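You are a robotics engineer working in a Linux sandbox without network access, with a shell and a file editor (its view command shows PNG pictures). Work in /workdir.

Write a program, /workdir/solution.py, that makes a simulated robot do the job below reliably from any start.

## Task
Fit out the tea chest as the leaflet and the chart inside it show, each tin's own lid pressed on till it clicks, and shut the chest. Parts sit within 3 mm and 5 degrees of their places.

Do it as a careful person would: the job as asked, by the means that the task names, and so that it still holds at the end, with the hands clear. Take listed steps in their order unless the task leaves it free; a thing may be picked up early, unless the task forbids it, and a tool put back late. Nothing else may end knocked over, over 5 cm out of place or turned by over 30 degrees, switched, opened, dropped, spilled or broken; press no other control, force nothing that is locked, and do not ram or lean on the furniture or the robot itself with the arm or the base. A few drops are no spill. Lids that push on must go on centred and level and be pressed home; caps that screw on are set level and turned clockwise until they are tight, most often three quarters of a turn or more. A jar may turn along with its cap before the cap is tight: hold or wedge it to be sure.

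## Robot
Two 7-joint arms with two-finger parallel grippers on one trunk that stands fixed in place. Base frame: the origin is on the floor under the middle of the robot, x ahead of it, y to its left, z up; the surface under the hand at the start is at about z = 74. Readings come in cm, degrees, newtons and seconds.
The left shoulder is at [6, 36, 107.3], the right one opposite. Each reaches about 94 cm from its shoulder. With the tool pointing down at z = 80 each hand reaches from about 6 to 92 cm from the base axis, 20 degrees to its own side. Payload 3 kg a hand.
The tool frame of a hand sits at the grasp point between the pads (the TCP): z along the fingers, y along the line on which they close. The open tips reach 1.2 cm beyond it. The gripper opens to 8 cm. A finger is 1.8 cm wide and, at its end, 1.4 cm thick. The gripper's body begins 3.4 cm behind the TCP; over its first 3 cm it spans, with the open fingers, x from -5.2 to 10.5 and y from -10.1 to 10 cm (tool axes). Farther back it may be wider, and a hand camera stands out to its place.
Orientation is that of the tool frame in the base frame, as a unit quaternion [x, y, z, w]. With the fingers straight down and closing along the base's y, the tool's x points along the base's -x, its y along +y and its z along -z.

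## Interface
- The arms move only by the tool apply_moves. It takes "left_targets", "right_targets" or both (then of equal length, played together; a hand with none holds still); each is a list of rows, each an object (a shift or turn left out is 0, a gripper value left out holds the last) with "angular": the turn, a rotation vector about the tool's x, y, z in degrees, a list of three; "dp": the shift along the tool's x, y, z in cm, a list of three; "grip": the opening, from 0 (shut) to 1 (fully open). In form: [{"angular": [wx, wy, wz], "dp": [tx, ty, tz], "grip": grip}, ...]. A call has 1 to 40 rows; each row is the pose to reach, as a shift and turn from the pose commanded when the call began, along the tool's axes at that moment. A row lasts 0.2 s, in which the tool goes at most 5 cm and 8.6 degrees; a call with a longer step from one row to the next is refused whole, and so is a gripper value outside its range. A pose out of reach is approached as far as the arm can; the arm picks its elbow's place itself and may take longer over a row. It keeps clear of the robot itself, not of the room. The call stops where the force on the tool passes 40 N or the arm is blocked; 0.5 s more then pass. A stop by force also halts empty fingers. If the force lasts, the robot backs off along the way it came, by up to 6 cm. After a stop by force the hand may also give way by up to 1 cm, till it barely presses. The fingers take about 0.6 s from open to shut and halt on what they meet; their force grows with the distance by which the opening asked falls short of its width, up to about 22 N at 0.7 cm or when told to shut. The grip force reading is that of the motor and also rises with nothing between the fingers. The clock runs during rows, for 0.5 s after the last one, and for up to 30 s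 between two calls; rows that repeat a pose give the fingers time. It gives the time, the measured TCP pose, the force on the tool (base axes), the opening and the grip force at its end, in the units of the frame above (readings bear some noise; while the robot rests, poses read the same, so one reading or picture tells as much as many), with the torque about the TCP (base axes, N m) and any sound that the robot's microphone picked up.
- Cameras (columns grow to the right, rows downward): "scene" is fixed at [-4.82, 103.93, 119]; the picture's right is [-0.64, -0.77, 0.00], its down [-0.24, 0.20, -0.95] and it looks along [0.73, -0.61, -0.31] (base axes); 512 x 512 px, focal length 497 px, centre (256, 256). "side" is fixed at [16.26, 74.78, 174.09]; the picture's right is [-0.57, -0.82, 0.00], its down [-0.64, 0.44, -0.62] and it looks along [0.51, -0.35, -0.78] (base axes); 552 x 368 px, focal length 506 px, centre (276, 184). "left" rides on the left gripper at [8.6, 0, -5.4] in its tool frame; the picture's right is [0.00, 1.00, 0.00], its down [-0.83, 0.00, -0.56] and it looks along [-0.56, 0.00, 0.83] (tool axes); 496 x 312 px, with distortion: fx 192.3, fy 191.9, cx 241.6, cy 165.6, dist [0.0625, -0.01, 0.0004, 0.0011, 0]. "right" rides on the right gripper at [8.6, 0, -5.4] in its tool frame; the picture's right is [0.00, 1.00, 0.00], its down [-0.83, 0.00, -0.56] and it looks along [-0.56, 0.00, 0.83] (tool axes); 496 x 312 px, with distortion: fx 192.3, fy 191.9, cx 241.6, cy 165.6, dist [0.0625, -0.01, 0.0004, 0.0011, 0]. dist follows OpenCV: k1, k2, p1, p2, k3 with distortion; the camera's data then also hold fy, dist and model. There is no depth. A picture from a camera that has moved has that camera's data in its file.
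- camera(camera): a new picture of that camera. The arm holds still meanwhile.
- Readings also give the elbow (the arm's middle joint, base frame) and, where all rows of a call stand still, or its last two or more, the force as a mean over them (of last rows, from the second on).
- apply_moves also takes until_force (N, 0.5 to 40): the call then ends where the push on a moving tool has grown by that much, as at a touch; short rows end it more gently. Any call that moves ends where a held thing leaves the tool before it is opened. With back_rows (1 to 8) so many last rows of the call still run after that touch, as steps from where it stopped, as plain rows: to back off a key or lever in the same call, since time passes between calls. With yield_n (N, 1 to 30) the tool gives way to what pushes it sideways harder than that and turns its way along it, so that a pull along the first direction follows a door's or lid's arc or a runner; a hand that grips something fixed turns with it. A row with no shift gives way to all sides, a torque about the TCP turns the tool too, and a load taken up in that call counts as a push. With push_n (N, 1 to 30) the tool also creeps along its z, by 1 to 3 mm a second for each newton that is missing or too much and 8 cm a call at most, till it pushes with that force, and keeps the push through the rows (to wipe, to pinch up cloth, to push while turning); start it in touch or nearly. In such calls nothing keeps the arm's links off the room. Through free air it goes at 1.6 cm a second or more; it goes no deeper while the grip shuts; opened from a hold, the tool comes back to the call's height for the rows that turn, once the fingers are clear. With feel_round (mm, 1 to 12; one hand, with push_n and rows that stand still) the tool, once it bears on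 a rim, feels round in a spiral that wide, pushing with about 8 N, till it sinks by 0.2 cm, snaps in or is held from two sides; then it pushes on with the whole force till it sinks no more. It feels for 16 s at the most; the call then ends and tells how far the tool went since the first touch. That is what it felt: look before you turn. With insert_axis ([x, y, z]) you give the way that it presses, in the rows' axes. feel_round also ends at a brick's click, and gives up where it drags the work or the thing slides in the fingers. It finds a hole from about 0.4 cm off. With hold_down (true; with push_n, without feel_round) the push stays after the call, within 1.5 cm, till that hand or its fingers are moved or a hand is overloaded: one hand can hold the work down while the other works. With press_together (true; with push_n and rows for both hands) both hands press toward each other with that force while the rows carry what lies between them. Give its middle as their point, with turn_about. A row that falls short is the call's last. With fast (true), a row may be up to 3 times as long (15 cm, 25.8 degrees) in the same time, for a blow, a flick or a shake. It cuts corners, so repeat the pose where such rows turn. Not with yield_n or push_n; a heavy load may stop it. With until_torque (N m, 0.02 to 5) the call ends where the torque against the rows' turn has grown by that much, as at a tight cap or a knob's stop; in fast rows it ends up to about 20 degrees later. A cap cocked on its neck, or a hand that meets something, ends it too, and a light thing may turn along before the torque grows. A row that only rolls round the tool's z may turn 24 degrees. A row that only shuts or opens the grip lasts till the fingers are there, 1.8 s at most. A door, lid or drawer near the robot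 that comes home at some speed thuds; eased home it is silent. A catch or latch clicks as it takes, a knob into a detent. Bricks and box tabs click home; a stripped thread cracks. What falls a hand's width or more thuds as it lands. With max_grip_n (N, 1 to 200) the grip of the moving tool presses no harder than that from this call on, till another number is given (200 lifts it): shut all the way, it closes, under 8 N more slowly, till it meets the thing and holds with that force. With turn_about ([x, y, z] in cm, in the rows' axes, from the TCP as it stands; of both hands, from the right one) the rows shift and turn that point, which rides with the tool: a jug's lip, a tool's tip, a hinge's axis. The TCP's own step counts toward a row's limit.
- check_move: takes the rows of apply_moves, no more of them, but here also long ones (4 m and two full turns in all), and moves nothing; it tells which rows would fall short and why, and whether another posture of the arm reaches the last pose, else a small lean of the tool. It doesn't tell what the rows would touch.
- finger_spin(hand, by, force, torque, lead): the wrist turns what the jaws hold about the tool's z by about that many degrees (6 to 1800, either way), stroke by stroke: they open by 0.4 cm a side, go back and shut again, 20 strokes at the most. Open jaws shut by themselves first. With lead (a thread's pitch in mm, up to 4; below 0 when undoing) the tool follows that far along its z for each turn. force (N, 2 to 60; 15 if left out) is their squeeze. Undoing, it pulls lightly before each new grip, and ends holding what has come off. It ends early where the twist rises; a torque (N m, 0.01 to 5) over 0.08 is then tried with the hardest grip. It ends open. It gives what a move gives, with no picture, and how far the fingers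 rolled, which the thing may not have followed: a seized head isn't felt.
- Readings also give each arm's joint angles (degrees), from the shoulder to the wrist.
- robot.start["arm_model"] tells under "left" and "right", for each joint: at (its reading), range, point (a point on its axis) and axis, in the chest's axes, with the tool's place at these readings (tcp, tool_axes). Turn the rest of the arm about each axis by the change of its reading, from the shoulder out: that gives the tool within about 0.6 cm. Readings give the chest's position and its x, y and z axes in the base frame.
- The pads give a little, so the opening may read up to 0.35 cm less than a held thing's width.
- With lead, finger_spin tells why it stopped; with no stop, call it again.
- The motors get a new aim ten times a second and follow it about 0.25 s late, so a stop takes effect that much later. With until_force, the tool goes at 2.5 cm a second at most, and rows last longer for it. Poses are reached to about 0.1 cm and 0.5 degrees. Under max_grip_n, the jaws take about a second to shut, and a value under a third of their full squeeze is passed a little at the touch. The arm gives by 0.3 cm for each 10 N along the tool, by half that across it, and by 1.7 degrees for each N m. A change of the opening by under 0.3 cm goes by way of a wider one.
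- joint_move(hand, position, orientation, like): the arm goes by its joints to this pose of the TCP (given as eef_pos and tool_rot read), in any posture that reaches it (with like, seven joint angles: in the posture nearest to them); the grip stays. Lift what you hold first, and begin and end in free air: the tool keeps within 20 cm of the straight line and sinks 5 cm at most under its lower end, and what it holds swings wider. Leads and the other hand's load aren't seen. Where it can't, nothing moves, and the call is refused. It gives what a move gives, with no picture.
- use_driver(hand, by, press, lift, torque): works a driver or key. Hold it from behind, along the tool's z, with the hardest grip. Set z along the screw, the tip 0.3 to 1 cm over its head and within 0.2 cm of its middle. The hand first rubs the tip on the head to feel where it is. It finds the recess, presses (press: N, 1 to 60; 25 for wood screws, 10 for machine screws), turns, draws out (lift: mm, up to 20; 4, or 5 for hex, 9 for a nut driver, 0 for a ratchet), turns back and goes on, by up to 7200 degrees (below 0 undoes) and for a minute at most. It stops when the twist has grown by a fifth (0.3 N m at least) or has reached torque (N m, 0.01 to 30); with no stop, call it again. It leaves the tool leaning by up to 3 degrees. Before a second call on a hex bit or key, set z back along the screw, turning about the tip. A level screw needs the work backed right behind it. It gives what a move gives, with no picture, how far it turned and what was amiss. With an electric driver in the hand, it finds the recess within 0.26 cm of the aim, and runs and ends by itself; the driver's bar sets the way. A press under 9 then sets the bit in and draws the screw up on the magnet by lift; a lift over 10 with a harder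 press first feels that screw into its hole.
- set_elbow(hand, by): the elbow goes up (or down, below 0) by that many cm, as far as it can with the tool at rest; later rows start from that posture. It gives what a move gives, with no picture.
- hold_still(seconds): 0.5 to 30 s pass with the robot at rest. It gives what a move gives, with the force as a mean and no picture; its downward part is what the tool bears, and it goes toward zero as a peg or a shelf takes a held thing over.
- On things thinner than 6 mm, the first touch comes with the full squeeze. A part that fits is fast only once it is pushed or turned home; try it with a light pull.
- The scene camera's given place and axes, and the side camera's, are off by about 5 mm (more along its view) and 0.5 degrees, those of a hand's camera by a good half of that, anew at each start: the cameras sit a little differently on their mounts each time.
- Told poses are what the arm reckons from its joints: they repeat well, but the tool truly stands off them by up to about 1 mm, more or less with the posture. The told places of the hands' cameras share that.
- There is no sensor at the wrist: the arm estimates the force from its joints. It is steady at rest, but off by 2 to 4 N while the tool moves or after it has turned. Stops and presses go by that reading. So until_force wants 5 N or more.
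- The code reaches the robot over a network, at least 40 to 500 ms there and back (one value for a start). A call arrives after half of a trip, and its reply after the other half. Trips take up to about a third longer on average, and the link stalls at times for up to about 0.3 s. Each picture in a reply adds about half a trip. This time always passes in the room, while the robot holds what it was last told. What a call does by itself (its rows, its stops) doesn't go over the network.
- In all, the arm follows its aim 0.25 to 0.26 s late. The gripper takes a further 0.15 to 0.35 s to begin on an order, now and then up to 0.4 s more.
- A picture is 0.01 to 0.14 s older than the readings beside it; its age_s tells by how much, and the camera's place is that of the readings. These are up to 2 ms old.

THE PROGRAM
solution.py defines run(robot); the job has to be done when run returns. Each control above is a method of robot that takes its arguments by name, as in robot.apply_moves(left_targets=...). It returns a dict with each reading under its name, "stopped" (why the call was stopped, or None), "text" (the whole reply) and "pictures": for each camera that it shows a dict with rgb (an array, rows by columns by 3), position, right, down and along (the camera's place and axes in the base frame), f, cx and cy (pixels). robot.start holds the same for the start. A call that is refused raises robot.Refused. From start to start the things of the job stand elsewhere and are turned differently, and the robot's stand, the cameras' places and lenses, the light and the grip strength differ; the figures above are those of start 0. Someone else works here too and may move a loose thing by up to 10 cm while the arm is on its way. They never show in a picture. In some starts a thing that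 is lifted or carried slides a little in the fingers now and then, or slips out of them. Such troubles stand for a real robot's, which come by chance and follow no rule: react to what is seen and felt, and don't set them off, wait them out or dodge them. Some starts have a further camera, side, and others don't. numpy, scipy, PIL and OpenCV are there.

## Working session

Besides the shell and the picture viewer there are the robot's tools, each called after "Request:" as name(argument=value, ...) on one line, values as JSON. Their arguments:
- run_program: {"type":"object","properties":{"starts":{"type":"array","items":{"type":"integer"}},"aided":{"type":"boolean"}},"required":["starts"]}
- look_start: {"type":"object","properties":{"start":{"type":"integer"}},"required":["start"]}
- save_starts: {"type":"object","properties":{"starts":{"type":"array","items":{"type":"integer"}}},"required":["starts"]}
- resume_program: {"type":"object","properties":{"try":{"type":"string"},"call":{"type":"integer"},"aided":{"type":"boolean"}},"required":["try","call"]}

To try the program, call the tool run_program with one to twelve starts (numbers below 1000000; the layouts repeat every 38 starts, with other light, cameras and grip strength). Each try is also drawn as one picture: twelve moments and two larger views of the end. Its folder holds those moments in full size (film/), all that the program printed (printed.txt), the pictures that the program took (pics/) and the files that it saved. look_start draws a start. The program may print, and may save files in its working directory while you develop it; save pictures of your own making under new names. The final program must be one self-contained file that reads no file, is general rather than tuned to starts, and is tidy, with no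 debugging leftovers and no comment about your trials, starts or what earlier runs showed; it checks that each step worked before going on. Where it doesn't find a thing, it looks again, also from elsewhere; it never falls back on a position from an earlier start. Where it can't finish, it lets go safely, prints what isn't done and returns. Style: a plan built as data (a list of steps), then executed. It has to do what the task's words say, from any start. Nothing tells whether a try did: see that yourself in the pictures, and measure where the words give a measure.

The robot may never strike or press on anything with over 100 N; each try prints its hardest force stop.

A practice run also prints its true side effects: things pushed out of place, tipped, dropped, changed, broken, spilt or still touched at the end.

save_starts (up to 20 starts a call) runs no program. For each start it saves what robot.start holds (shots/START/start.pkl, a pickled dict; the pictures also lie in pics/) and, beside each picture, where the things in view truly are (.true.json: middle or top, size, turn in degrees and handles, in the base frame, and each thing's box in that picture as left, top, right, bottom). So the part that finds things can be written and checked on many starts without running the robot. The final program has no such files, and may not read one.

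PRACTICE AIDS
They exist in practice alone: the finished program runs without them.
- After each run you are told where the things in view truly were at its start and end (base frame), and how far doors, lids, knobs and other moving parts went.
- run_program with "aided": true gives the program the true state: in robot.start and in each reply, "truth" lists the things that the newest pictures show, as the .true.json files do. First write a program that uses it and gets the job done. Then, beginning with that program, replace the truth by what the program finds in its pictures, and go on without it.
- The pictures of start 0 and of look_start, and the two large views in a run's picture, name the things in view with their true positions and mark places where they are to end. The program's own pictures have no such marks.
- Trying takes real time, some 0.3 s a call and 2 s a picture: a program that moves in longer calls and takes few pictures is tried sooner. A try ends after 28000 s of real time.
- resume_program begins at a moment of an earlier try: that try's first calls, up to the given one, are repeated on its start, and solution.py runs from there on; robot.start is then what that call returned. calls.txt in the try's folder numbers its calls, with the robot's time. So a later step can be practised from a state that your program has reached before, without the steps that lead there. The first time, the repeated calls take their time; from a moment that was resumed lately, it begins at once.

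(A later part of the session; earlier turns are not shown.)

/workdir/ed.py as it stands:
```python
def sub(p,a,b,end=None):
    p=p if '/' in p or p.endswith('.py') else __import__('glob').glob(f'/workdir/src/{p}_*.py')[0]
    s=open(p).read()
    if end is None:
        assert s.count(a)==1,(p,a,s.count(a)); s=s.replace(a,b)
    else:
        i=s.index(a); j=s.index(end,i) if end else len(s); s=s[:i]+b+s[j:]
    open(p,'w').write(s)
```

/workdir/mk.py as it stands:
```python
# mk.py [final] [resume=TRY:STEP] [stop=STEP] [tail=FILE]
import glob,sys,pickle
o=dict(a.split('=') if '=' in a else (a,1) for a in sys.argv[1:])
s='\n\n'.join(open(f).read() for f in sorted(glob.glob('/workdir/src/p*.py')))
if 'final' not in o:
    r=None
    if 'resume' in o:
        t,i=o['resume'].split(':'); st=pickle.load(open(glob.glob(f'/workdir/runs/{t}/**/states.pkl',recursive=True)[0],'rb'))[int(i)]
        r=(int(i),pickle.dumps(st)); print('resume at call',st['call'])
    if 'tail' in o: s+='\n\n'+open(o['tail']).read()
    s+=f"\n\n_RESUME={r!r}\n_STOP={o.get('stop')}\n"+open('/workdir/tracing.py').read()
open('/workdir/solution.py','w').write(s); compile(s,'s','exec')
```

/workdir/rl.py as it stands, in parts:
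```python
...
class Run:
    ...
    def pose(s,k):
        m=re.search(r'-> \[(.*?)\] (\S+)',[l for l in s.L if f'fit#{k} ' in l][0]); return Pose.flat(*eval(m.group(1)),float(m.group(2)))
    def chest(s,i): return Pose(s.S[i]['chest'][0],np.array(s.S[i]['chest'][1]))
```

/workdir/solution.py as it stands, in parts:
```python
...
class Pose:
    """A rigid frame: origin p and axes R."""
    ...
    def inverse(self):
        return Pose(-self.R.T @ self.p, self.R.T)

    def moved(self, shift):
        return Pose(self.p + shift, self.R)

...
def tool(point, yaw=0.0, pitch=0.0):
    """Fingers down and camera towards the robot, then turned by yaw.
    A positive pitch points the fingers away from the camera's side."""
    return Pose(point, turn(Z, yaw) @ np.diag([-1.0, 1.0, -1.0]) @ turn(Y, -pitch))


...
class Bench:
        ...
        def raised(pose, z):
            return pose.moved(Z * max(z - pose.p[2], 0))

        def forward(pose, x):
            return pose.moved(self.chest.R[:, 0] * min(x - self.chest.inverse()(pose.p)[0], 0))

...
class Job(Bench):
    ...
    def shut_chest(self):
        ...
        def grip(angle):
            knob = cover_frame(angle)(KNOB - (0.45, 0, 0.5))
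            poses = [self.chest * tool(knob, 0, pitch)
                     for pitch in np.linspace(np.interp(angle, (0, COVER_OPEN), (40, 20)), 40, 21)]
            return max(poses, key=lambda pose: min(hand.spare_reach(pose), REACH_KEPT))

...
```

Request:
run_program(starts=[37,13])

```text
start 37: the program ran to its end; ended at 127 s after 77 calls; force stops 7, the hardest at 80 N; side effects: none; picture: runs/022_start37/film.png
truly, at the start (base frame, cm): tea chest middle [76.4, 29.3, 76.7], turned -93.0 degrees; long divider middle [87.5, -4.5, 76.9], turned -90.0 degrees; short divider middle [82.5, 3.0, 76.9], turned -90.0 degrees; short divider middle [82.5, -12.0, 76.9], turned -90.0 degrees; short divider middle [77.5, -4.5, 76.9], turned -90.0 degrees; green tea tin middle [74.4, 50.6, 78.0], turned -99.0 degrees; red tea tin middle [63.8, 66.8, 78.0], turned -85.0 degrees; yellow tea tin middle [82.5, 60.0, 78.0], turned -71.0 degrees; blue tea tin middle [65.4, 49.7, 78.0], turned -99.0 degrees; white tea tin middle [72.7, 67.7, 78.0], turned -85.0 degrees; purple tea tin middle [64.6, 58.3, 78.0], turned -71.0 degrees; tea infuser middle [81.7, 68.6, 78.2], turned -175.0 degrees; small honey jar middle [73.5, 59.1, 78.1], turned -85.0 degrees; green tin lid middle [70.8, -4.5, 75.6], turned 180.0 degrees; red tin lid middle [62.2, -13.7, 75.6], turned 180.0 degrees; yellow tin lid middle [62.2, 4.7, 75.6], turned 180.0 degrees
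truly, at the end (base frame, cm): tea chest middle [71.9, 29.5, 76.7], turned -93.0 degrees; long divider middle [72.0, 29.6, 77.0], turned -93.0 degrees; short divider middle [70.5, 0.9, 76.9], turned -90.0 degrees; short divider middle [70.5, -14.1, 76.9], turned -90.0 degrees; short divider middle [65.5, -6.6, 76.9], turned -90.0 degrees; green tea tin middle [74.4, 50.6, 78.0], turned -99.0 degrees; red tea tin middle [63.8, 66.8, 78.0], turned -85.0 degrees; yellow tea tin middle [82.5, 60.0, 78.0], turned -71.0 degrees; blue tea tin middle [65.4, 49.7, 78.0], turned -99.0 degrees; white tea tin middle [72.7, 67.7, 78.0], turned -85.0 degrees; purple tea tin middle [64.6, 58.3, 78.0], turned -71.0 degrees; tea infuser middle [81.7, 68.6, 78.2], turned -175.0 degrees; small honey jar middle [73.5, 59.1, 78.1], turned -85.0 degrees; green tin lid middle [58.8, -6.6, 75.6], turned 180.0 degrees; red tin lid middle [50.2, -15.7, 75.6], turned 180.0 degrees; yellow tin lid middle [50.2, 2.7, 75.6], turned 180.0 degrees
Trying to fit the long divider: the right hand was stopped in row 18 (right hand): the force on the tool passed its limit at 80 N (the readings are from after the stop); the commanded pose is now the measured one.
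Trying to fit the long divider: the right hand was stopped in row 2 (right hand): the force on the tool passed its limit at 40 N (the readings are from after the stop); the commanded pose is now the measured one.
Trying to fit the long divider: the right hand was stopped in row 4 (right hand): the force on the tool passed its limit at 41 N (the readings are from after the stop); the commanded pose is now the measured one.
Trying to fit the long divider: the right hand was stopped in row 2 (right hand): the force on the tool passed its limit at 40 N (the readings are from after the stop); the commanded pose is now the measured one.
Not done: fit the long divider; fit the second short divider; fit the third short divider; fit the first short divider; push the tray back; fill cell 1 of the back row; fill cell 2 of the back row; fill cell 3 of the back row; fill cell 4 of the back row; fill cell 1 of the front row; fill cell 2 of the front row; fill cell 3 of the front row; fill cell 4 of the front row; press the green lid on; press the red lid on; press the yellow lid on; press the blue lid on; press the white lid on; press the purple lid on; shut the chest
Trying to wind up: the right hand was stopped in row 4 (right hand): the force on the tool passed its limit at 40 N (the readings are from after the stop); the commanded pose is now the measured one.

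start 13: the program ran to its end; ended at 53 s after 29 calls; force stops 5, the hardest at 56 N; side effects: none; picture: runs/022_start13/film.png
truly, at the start (base frame, cm): tea chest middle [69.2, 27.2, 76.7], turned -113.0 degrees; long divider middle [87.5, -4.5, 76.9], turned -90.0 degrees; short divider middle [82.5, 3.0, 76.9], turned -90.0 degrees; short divider middle [82.5, -12.0, 76.9], turned -90.0 degrees; short divider middle [77.5, -4.5, 76.9], turned -90.0 degrees; green tea tin middle [73.0, 49.4, 78.0], turned -104.0 degrees; red tea tin middle [64.0, 66.6, 78.0], turned -90.0 degrees; yellow tea tin middle [82.0, 58.0, 78.0], turned -76.0 degrees; blue tea tin middle [64.0, 49.4, 78.0], turned -104.0 degrees; white tea tin middle [73.0, 66.6, 78.0], turned -90.0 degrees; purple tea tin middle [64.0, 58.0, 78.0], turned -76.0 degrees; tea infuser middle [82.0, 66.6, 78.2], turned 180.0 degrees; small honey jar middle [73.0, 58.0, 78.1], turned -90.0 degrees; green tin lid middle [70.8, -4.5, 75.6], turned 180.0 degrees; red tin lid middle [62.2, -13.7, 75.6], turned 180.0 degrees; yellow tin lid middle [62.2, 4.7, 75.6], turned 180.0 degrees
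truly, at the end (base frame, cm): tea chest middle [76.9, 27.4, 76.7], turned -126.0 degrees; long divider middle [87.5, -4.5, 76.9], turned -90.0 degrees; short divider middle [82.5, 3.0, 76.9], turned -90.0 degrees; short divider middle [82.5, -12.0, 76.9], turned -90.0 degrees; short divider middle [77.5, -4.5, 76.9], turned -90.0 degrees; green tea tin middle [73.0, 49.4, 78.0], turned -104.0 degrees; red tea tin middle [64.0, 66.6, 78.0], turned -90.0 degrees; yellow tea tin middle [82.0, 58.0, 78.0], turned -76.0 degrees; blue tea tin middle [64.0, 49.4, 78.0], turned -104.0 degrees; white tea tin middle [73.0, 66.6, 78.0], turned -90.0 degrees; purple tea tin middle [64.0, 58.0, 78.0], turned -76.0 degrees; tea infuser middle [82.0, 66.6, 78.2], turned 180.0 degrees; small honey jar middle [73.0, 58.0, 78.1], turned -90.0 degrees; green tin lid middle [70.8, -4.5, 75.6], turned 180.0 degrees; red tin lid middle [62.2, -13.7, 75.6], turned 180.0 degrees; yellow tin lid middle [62.2, 4.7, 75.6], turned 180.0 degrees
Trying to find the chest and the parts, and read the chart: the left hand was stopped in row 6 (left hand): the force on the tool changed by as much as was asked; the commanded pose now lies on the row's line, as far along as the tool got.
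Trying to find the chest and the parts, and read the chart: the right hand was stopped in row 4 (right hand): the force on the tool passed its limit at 56 N (the readings are from after the stop); the commanded pose is now the measured one.
Trying to find the chest and the parts, and read the chart: the right hand was stopped in row 4 (right hand): the force on the tool passed its limit at 40 N (the readings are from after the stop); the commanded pose is now the measured one.
Trying to find the chest and the parts, and read the chart: the right hand was stopped in row 4 (right hand): the force on the tool passed its limit at 40 N (the readings are from after the stop); the commanded pose is now the measured one.
Not done: find the chest and the parts, and read the chart; have the chest within reach; draw the tray of dividers within reach; fit the long divider; fit the second short divider; fit the third short divider; fit the first short divider; push the tray back; fill cell 1 of the back row; fill cell 2 of the back row; fill cell 3 of the back row; fill cell 4 of the back row; fill cell 1 of the front row; fill cell 2 of the front row; fill cell 3 of the front row; fill cell 4 of the front row; press the green lid on; press the red lid on; press the yellow lid on; press the blue lid on; press the white lid on; press the purple lid on; shut the chest
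Trying to wind up: the right hand was stopped in row 4 (right hand): the force on the tool passed its limit at 40 N (the readings are from after the stop); the commanded pose is now the measured one.
```

```bash
cd /workdir; for s in 37 13; do grep " r " runs/022_start$s/log.txt | grep -v look_ | cut -c1-200 | tail -12;  grep " r " runs/022_start$s/log.txt | head -1 | cut -c1-200; done; sed -n '/ 19 l look/,/ 26 /p' runs/022_start13/log.txt | cut -c1-180; python -c "
import cv2; a=cv2.imread('runs/022_start37/film.png'); print(a.shape); cv2.imwrite('tmp/a.png',cv2.resize(a,None,fx=1400/a.shape[1],fy=1400/a.shape[1]))"
```

```text
 44 r grip<slide_tray<draw_tray n1  p[77.5, -7.0, 76.5] c[7.41, -36.33, 2.53] h90 F[0.5, -0.7, 0.8] w2.28 : [35.49, -23.49, 113.69]  ['stops so far: 1, the hardest at 40 N']
 45 r slide_tray<draw_tray n17  p[65.5, -9.1, 76.5] c[-4.47, -38.95, 2.55] h90 F[3.7, 0.4, 0.6] w2.28 : [30.81, -23.41, 124.39]  ['stops so far: 1, the hardest at 40 N']
 46 r grip<slide_tray<draw_tray n1  p[65.4, -9.1, 76.4] c[-4.56, -38.95, 2.48] h90 F[-0.5, 0.4, 0.4] w3.27 : [30.71, -23.4, 124.5]  ['stops so far: 1, the hardest at 40 N']
 47 r slide_tray<draw_tray n17  p[41.0, -34.6, 104.0] c[-27.77, -65.71, 30.01] h9 F[-0.9, 0.9, -0.6] w3.27 : [-4.72, -41.89, 137.59] stopped in row 17 (right hand): the force on the tool passed its li
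 59 r fit_divider n17  p[56.5, 24.4, 85.1] c[-15.17, -5.94, 11.17] h12 F[-0.9, -2.8, 1.8] w0.0 : [25.2, -13.39, 121.1]  ['stops so far: 2, the hardest at 45 N']
 61 r look watch_divider<start_divider<fit_divider
 65 r look watch_divider<start_divider<fit_divider
 69 r park_right<fit_divider n18  p[38.8, -34.7, 103.3] c[-29.74, -65.93, 29.3] h2 F[0.1, 4.5, -0.9] w0.99 : [-7.09, -43.39, 136.31] stopped in row 18 (right hand): the force on the tool passed its li
 71 r park_right<stand_back<recover n4  p[38.1, -34.7, 103.7] c[-30.45, -65.92, 29.74] h2 F[-1.8, -1.4, -0.3] w0.0 : [-8.08, -43.61, 135.79] stopped in row 2 (right hand): the force on the tool passed
 73 r park_right<stand_back<recover n4  p[34.8, -34.8, 106.3] c[-33.83, -66.17, 32.31] h1 F[-0.5, 3.2, 1.7] w0.0 : [-12.6, -44.01, 132.91] stopped in row 4 (right hand): the force on the tool passed i
 75 r park_right<stand_back<recover n5  p[33.9, -34.8, 106.8] c[-34.65, -66.19, 32.83] h1 F[0.1, -1.0, 0.6] w0.0 : [-13.5, -44.19, 132.09] stopped in row 2 (right hand): the force on the tool passed i
 77 r park_right<stand_back<wind_up n5  p[30.8, -34.8, 109.4] c[-37.76, -66.41, 35.41] h1 F[-1.8, 4.4, 1.6] w0.0 : [-17.0, -44.59, 128.9] stopped in row 4 (right hand): the force on the tool passed it
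  1 r find_chest<look_round n9  p[38.2, -34.8, 105.0] c h0 F[2.7, 2.9, -0.9] w8.02 : [-7.8, -42.89, 136.1] stopped in row 9 (right hand): the force on the tool passed its limit at 40 N (the readings a
 23 r park_right<stand_back<recover n4  p[36.1, -34.9, 107.1] c[-6.52, -70.11, 33.07] h-0 F[-0.4, 3.3, 2.5] w8.0 : [-11.29, -40.9, 134.61] stopped in row 4 (right hand): the force on the tool passed i
 25 r park_right<stand_back<recover n5  p[32.8, -34.9, 109.6] c[-9.56, -71.36, 35.61] h0 F[0.4, 1.9, 1.8] w8.0 : [-15.2, -41.52, 131.6] stopped in row 4 (right hand): the force on the tool passed its 
 27 r park_right<stand_back<recover n6  p[29.5, -34.8, 112.1] c[-12.61, -72.63, 38.05] h0 F[-0.5, 2.0, 1.1] w8.0 : [-18.4, -41.81, 128.29] stopped in row 4 (right hand): the force on the tool passed i
 29 r park_right<stand_back<wind_up n7  p[26.2, -34.9, 114.6] c[-15.62, -73.91, 40.59] h0 F[0.6, 4.5, 1.7] w8.0 : [-20.69, -41.99, 125.2] stopped in row 4 (right hand): the force on the tool passed it
  1 r find_chest<look_round n11  p[39.5, -34.7, 104.7] c h1 F[0.2, 2.8, 0.4] w8.0 : [-6.7, -40.8, 136.98] stopped in row 11 (right hand): the force on the tool passed its limit at 40 N (the readings a
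 19 l look look_from<calibrate<look_round
      fit#13 calibrate<look_round [3, 5, 7, 9, 11, 13, 15, 17, 19] d[-0.03, -0.01, -0.04] r[0.0, 0.0, 0.1] -> [69.35, 27.21, 74.03] -22.7 s0.82 n1919 mount [0.15, 0.14, 0.31] [-0.1
      fit#14 check_chest<calibrate<look_round [19] d[0.01, -0.02, -0.02] r[0.0, 0.0, -0.2] -> [69.35, 27.18, 74.01] -22.9 s0.71 n90 
 20 l travel<calibrate<look_round n13  p[68.5, 27.5, 82.4] c[-0.96, -0.02, 8.37] h-23 F[-0.5, -0.4, 1.4] w0.42   ['stops so far: 1, the hardest at 40 N']
 21 l calibrate<look_round n11 {'until_force': 7} p[68.4, 27.6, 80.6] c[-1.01, 0.06, 6.57] h-23 F[0.9, 0.2, 0.2] w0.42  stopped in row 6 (left hand): F ['stops so far: 1, the harde
!!! setback the left hand was stopped in row 6 (left hand): the force on the tool changed by as much as was asked; the commanded pose now lies on the row's line, as far along as th
    cpu 3.0
{}
{'long divider': None, 'first short divider': None, 'second short divider': None, 'third short divider': None, 'green tin': None, 'red tin': None, 'yellow tin': None, 'blue tin': N
 22 l get_clear<stand_back<recover n5  p[68.5, 27.6, 84.5] c[-0.93, 0.07, 10.51] h-23 F[0.7, -0.7, -0.5] w0.42   ['stops so far: 1, the hardest at 40 N']
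 23 r park_right<stand_back<recover n4  p[36.1, -34.9, 107.1] c[-6.52, -70.11, 33.07] h-0 F[-0.4, 3.3, 2.5] w8.0 : [-11.29, -40.9, 134.61] stopped in row 4 (right hand): the force 
 24 l get_clear<stand_back<recover n5  p[68.5, 27.6, 88.6] c[-0.96, 0.02, 14.61] h-23 F[0.6, -0.1, -0.9] w0.42   ['stops so far: 2, the hardest at 56 N']
 25 r park_right<stand_back<recover n5  p[32.8, -34.9, 109.6] c[-9.56, -71.36, 35.61] h0 F[0.4, 1.9, 1.8] w8.0 : [-15.2, -41.52, 131.6] stopped in row 4 (right hand): the force on 
 26 l get_clear<stand_back<recover n5  p[68.5, 27.6, 92.6] c[-0.94, 0.06, 18.58] h-23 F[1.2, -1.4, -0.7] w0.42   ['stops so far: 3, the hardest at 56 N']
(1000, 1280, 3)
```

View /workdir/tmp/a.png

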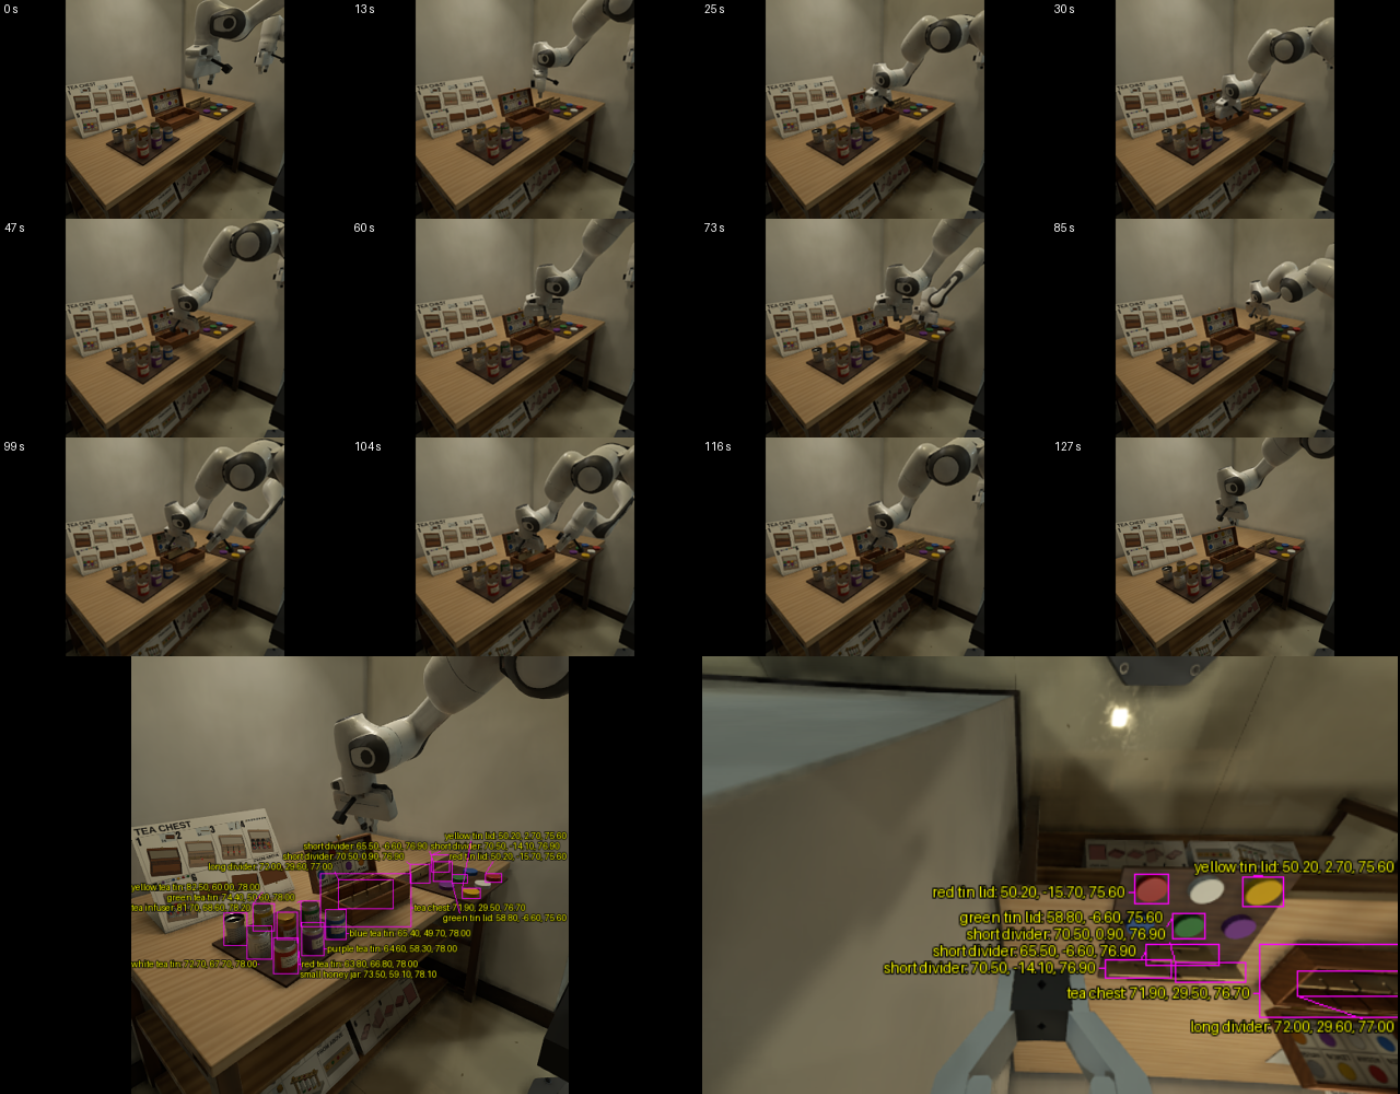

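```bash
cd /workdir; python - <<'EOF'
from ed import sub
sub('p5','PARKED = tool((38, -38, 105))','PARKED = tool((35, -19, 105))')
sub('p5','''        def forward(pose, x):
            return pose.moved(self.chest.R[:, 0] * min(x - self.chest.inverse()(pose.p)[0], 0))
''','''        def in_front(pose, x, y):
            return Pose(self.chest(np.clip(self.chest.inverse()(pose.p), (-99, -y, 0), (x, y, 99))), pose.R)
''')
sub('p5','''        routes = [[start, end], *([start, forward(start, x), forward(end, x), end] for x in (-4, -9)),
                  [start, raised(start, level + 14), raised(end, level + 14), end]]
''','''        routes = [[start, end],
                  *([start, in_front(start, x, y), in_front(end, x, y), end] for y in (22, 28) for x in (-4, -9)),
                  [start, raised(start, level + 14), raised(end, level + 14), end]]
''')
EOF
python mk.py; sed -i 's/min(hand.spare_reach(pose), REACH_KEPT)/min(hand.spare_reach(pose), 12 if self.chest.p[0] > 74 else 2)/' solution.py
```

```text
(no output)
```

Request:
run_program(starts=[37,13,6,9])

```text
start 37: the program ran to its end; ended at 322 s after 187 calls; force stops 0; side effects: none; picture: runs/023_start37/film.png
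truly, at the start (base frame, cm): tea chest middle [76.4, 29.3, 76.7], turned -93.0 degrees; long divider middle [87.5, -4.5, 76.9], turned -90.0 degrees; short divider middle [82.5, 3.0, 76.9], turned -90.0 degrees; short divider middle [82.5, -12.0, 76.9], turned -90.0 degrees; short divider middle [77.5, -4.5, 76.9], turned -90.0 degrees; green tea tin middle [74.4, 50.6, 78.0], turned -99.0 degrees; red tea tin middle [63.8, 66.8, 78.0], turned -85.0 degrees; yellow tea tin middle [82.5, 60.0, 78.0], turned -71.0 degrees; blue tea tin middle [65.4, 49.7, 78.0], turned -99.0 degrees; white tea tin middle [72.7, 67.7, 78.0], turned -85.0 degrees; purple tea tin middle [64.6, 58.3, 78.0], turned -71.0 degrees; tea infuser middle [81.7, 68.6, 78.2], turned -175.0 degrees; small honey jar middle [73.5, 59.1, 78.1], turned -85.0 degrees; green tin lid middle [70.8, -4.5, 75.6], turned 180.0 degrees; red tin lid middle [62.2, -13.7, 75.6], turned 180.0 degrees; yellow tin lid middle [62.2, 4.7, 75.6], turned 180.0 degrees
truly, at the end (base frame, cm): tea chest middle [76.4, 29.4, 76.7], turned -93.0 degrees; long divider middle [76.4, 29.4, 77.0], turned -93.0 degrees; short divider middle [76.7, 35.6, 77.0], turned -3.0 degrees; short divider middle [76.4, 29.4, 77.0], turned -3.0 degrees; short divider middle [82.6, -0.6, 76.4], turned -30.0 degrees; green tea tin middle [74.4, 50.6, 78.0], turned -99.0 degrees; red tea tin middle [63.8, 66.8, 78.0], turned -85.0 degrees; yellow tea tin middle [82.5, 60.0, 78.0], turned -71.0 degrees; blue tea tin middle [65.4, 49.7, 78.0], turned -99.0 degrees; white tea tin middle [72.7, 67.7, 78.0], turned -85.0 degrees; purple tea tin middle [64.6, 58.3, 78.0], turned -71.0 degrees; tea infuser middle [81.7, 68.6, 78.2], turned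 -175.0 degrees; small honey jar middle [73.5, 59.1, 78.1], turned -85.0 degrees; green tin lid middle [70.9, -4.7, 75.6], turned -180.0 degrees; red tin lid middle [62.3, -13.9, 75.6], turned -180.0 degrees; yellow tin lid middle [62.2, 4.5, 75.6], turned -180.0 degrees
Trying to fit the first short divider: the first short divider has left the hand.
Trying to fit the first short divider: the first short divider is not where it was.
Trying to fit the first short divider: the first short divider is not where it was.
Trying to fit the first short divider: the first short divider is not where it was.
Not done: fit the first short divider; push the tray back; fill cell 1 of the back row; fill cell 2 of the back row; fill cell 3 of the back row; fill cell 4 of the back row; fill cell 1 of the front row; fill cell 2 of the front row; fill cell 3 of the front row; fill cell 4 of the front row; press the green lid on; press the red lid on; press the yellow lid on; press the blue lid on; press the white lid on; press the purple lid on; shut the chest

start 13: the program ran to its end; ended at 853 s after 429 calls; force stops 0; side effects: none; picture: runs/023_start13/film.png
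truly, at the start (base frame, cm): tea chest middle [69.2, 27.2, 76.7], turned -113.0 degrees; long divider middle [87.5, -4.5, 76.9], turned -90.0 degrees; short divider middle [82.5, 3.0, 76.9], turned -90.0 degrees; short divider middle [82.5, -12.0, 76.9], turned -90.0 degrees; short divider middle [77.5, -4.5, 76.9], turned -90.0 degrees; green tea tin middle [73.0, 49.4, 78.0], turned -104.0 degrees; red tea tin middle [64.0, 66.6, 78.0], turned -90.0 degrees; yellow tea tin middle [82.0, 58.0, 78.0], turned -76.0 degrees; blue tea tin middle [64.0, 49.4, 78.0], turned -104.0 degrees; white tea tin middle [73.0, 66.6, 78.0], turned -90.0 degrees; purple tea tin middle [64.0, 58.0, 78.0], turned -76.0 degrees; tea infuser middle [82.0, 66.6, 78.2], turned 180.0 degrees; small honey jar middle [73.0, 58.0, 78.1], turned -90.0 degrees; green tin lid middle [70.8, -4.5, 75.6], turned 180.0 degrees; red tin lid middle [62.2, -13.7, 75.6], turned 180.0 degrees; yellow tin lid middle [62.2, 4.7, 75.6], turned 180.0 degrees
truly, at the end (base frame, cm): tea chest middle [69.3, 27.1, 76.7], turned -113.0 degrees; long divider middle [69.3, 27.1, 77.0], turned -113.0 degrees; short divider middle [71.7, 32.8, 77.0], turned -23.0 degrees; short divider middle [69.3, 27.1, 77.0], turned -23.0 degrees; short divider middle [67.0, 21.4, 77.0], turned -23.0 degrees; green tea tin middle [75.7, 34.4, 78.1], turned -112.0 degrees; red tea tin middle [73.3, 28.7, 78.1], turned -113.0 degrees; yellow tea tin middle [71.0, 23.0, 78.1], turned -110.0 degrees; blue tea tin middle [70.1, 36.8, 78.1], turned -112.0 degrees; white tea tin middle [67.6, 31.1, 78.1], turned -112.0 degrees; purple tea tin middle [65.3, 25.3, 78.1], turned -112.0 degrees; tea infuser middle [68.7, 17.4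, 78.3], turned 128.0 degrees; small honey jar middle [62.9, 19.6, 78.2], turned -113.0 degrees; green tin lid middle [75.7, 34.4, 80.9], turned -152.0 degrees; red tin lid middle [73.3, 28.7, 80.9], turned -146.0 degrees; yellow tin lid middle [71.0, 23.0, 80.9], turned 124.0 degrees
The tea chest is fitted out and shut.

start 6: the program ran to its end; ended at 708 s after 426 calls; force stops 0; side effects: none; picture: runs/023_start6/film.png
truly, at the start (base frame, cm): tea chest middle [69.8, 28.7, 76.7], turned -79.0 degrees; long divider middle [87.5, -4.5, 76.9], turned -90.0 degrees; short divider middle [82.5, 3.0, 76.9], turned -90.0 degrees; short divider middle [82.5, -12.0, 76.9], turned -90.0 degrees; short divider middle [77.5, -4.5, 76.9], turned -90.0 degrees; green tea tin middle [73.0, 49.4, 78.0], turned -104.0 degrees; red tea tin middle [64.0, 66.6, 78.0], turned -90.0 degrees; yellow tea tin middle [82.0, 58.0, 78.0], turned -76.0 degrees; blue tea tin middle [64.0, 49.4, 78.0], turned -104.0 degrees; white tea tin middle [73.0, 66.6, 78.0], turned -90.0 degrees; purple tea tin middle [64.0, 58.0, 78.0], turned -76.0 degrees; tea infuser middle [82.0, 66.6, 78.2], turned 180.0 degrees; small honey jar middle [73.0, 58.0, 78.1], turned -90.0 degrees; green tin lid middle [70.8, -4.5, 75.6], turned 180.0 degrees; red tin lid middle [62.2, -13.7, 75.6], turned 180.0 degrees; yellow tin lid middle [62.2, 4.7, 75.6], turned 180.0 degrees
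truly, at the end (base frame, cm): tea chest middle [69.8, 28.8, 76.7], turned -79.0 degrees; long divider middle [69.8, 28.7, 77.0], turned -78.0 degrees; short divider middle [68.6, 34.9, 77.0], turned 12.0 degrees; short divider middle [69.8, 28.7, 77.0], turned 12.0 degrees; short divider middle [71.0, 22.7, 77.0], turned 12.0 degrees; green tea tin middle [70.9, 38.6, 78.1], turned -78.0 degrees; red tea tin middle [72.2, 32.4, 78.1], turned -79.0 degrees; yellow tea tin middle [73.5, 26.4, 78.1], turned -79.0 degrees; blue tea tin middle [65.0, 37.2, 78.1], turned -77.0 degrees; white tea tin middle [66.1, 31.3, 78.1], turned -79.0 degrees; purple tea tin middle [67.5, 25.2, 78.1], turned -77.0 degrees; tea infuser middle [74.7, 20.3, 78.3], turned 162.0 degrees; small honey jar middle [68.7, 19.0, 78.2], turned -78.0 degrees; green tin lid middle [70.9, 38.6, 80.9], turned -118.0 degrees; red tin lid middle [72.2, 32.4, 80.9], turned -113.0 degrees; yellow tin lid middle [73.5, 26.4, 80.9], turned 156.0 degrees
The tea chest is fitted out and shut.

start 9: the program ran to its end; ended at 1011 s after 639 calls; force stops 0; side effects: none; picture: runs/023_start9/film.png
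truly, at the start (base frame, cm): tea chest middle [73.5, 29.9, 76.7], turned -79.0 degrees; long divider middle [87.8, -3.9, 76.9], turned -91.0 degrees; short divider middle [82.8, 3.7, 76.9], turned -91.0 degrees; short divider middle [82.7, -11.3, 76.9], turned -91.0 degrees; short divider middle [77.8, -3.7, 76.9], turned -91.0 degrees; green tea tin middle [72.7, 50.7, 78.0], turned -106.0 degrees; red tea tin middle [64.2, 68.1, 78.0], turned -92.0 degrees; yellow tea tin middle [81.9, 59.0, 78.0], turned -78.0 degrees; blue tea tin middle [63.7, 50.9, 78.0], turned -106.0 degrees; white tea tin middle [73.1, 67.9, 78.0], turned -92.0 degrees; purple tea tin middle [63.9, 59.5, 78.0], turned -78.0 degrees; tea infuser middle [82.1, 67.6, 78.2], turned 178.0 degrees; small honey jar middle [72.9, 59.3, 78.1], turned -92.0 degrees; green tin lid middle [71.1, -3.7, 75.6], turned 179.0 degrees; red tin lid middle [62.4, -12.8, 75.6], turned 179.0 degrees; yellow tin lid middle [62.6, 5.6, 75.6], turned 179.0 degrees
truly, at the end (base frame, cm): tea chest middle [73.6, 29.9, 76.7], turned -79.0 degrees; long divider middle [73.7, 29.9, 77.0], turned -79.0 degrees; short divider middle [72.5, 36.0, 77.0], turned 11.0 degrees; short divider middle [73.7, 29.9, 77.0], turned 11.0 degrees; short divider middle [74.9, 23.8, 77.0], turned 11.0 degrees; green tea tin middle [75.0, 39.6, 78.1], turned -81.0 degrees; red tea tin middle [76.2, 33.5, 78.1], turned -80.0 degrees; yellow tea tin middle [77.2, 27.6, 78.1], turned -80.0 degrees; blue tea tin middle [68.9, 38.4, 78.1], turned -78.0 degrees; white tea tin middle [70.1, 32.4, 78.1], turned -80.0 degrees; purple tea tin middle [71.4, 26.3, 78.1], turned -81.0 degrees; tea infuser middle [78.5, 21.4, 78.3], turned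 150.0 degrees; small honey jar middle [72.5, 20.2, 78.2], turned -79.0 degrees; green tin lid middle [75.0, 39.6, 80.9], turned -120.0 degrees; red tin lid middle [76.2, 33.5, 80.9], turned -113.0 degrees; yellow tin lid middle [77.2, 27.6, 80.9], turned 156.0 degrees
Trying to press the blue lid on: the blue lid did not click.
Trying to press the blue lid on: the blue lid is not to be seen in the fingers.
Trying to press the blue lid on: the blue lid did not click.
Trying to press the purple lid on: the purple lid did not click.
Trying to press the purple lid on: the purple lid is not to be seen in the fingers.
Trying to press the purple lid on: the purple lid did not click.
The tea chest is fitted out and shut.
```

```bash
cd /workdir && ls && wc -l src/*.py && cat rs.py && ls -d tries/* 2>/dev/null | tail -20
```

```text
ba.py
ba_r.py
camlib.py
crop.py
dev.py
ed.py
lay.py
lib0.py
lib1.py
meas1.py
meas2.py
meas3.py
meas4.py
meas5.py
meas6.py
mk.py
mk.sh
mont.py
pics
reach.py
rl.py
rs.py
runs
sf.py
shots
solution.py
src
start0
summ.py
t1.py
t10.py
t11.py
t12.py
t13.py
t14.py
t15.py
t16.py
t17.py
t18.py
t19.py
t2.py
t20.py
t21.py
t3.py
t4.py
t5.py
t6.py
t7.py
t8.py
t9.py
tmp
tracing.py
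  259 src/p1_core.py
   59 src/p2_hand.py
  246 src/p3_shapes.py
   92 src/p4_things.py
  276 src/p5_cell.py
  430 src/p6_job.py
   35 src/p9_plan.py
 1397 total
# rs.py RUN... : digest of a traced run
import sys,re,glob
for pat in sys.argv[1:]:
  for d in sorted(glob.glob(f'runs/{pat}*')):
    L=open(d+'/log.txt').read().split('\n'); print('#####',d); step=''; offs=[]; sup={}
    for l in L:
        if l.startswith('==='): step=l.split()[2]
        m=re.search(r' F\[([^\]]*)\]',l); F=max(abs(float(x)) for x in m.group(1).split(',')) if m else 0
        l2=re.sub(r"'stops so far[^']*'",'',l)
        if '!!!' in l or 'out of reach' in l or ('heard' in l and 'snap' not in l) or F>9 or 'left the tool' in l or 'passed its limit' in l or l.startswith('   cover') or l.startswith('   note'):
            print(' ',step,re.sub(r' +',' ',l2)[:230])
        if l.startswith('   off'): offs.append(l.split()[1][:3]+l.split()[2][0]+':'+''.join(l[l.index('['):].split()).replace('0.','.'))
        if l.startswith('   in hand'):
            v=[float(x) for x in re.findall(r'-?\d+\.?\d*',l)]
            if max(map(abs,v[:3]))>0.25 or max(map(abs,v[3:6]))>2 or v[6]<0.55: print(' ',step,l)
        m=re.search(r'fit#\d+ (\w+).* s(\d\.\d+) n',l)
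        if m and m.group(1) not in('find_tray','find_chest'): sup[m.group(1)]=min(sup.get(m.group(1),(9,)),(float(m.group(2)),step))
    print('  off',' '.join(offs)); print('  least support',' '.join(f'{k}={v[0]}@{v[1]}' for k,v in sup.items()))
```

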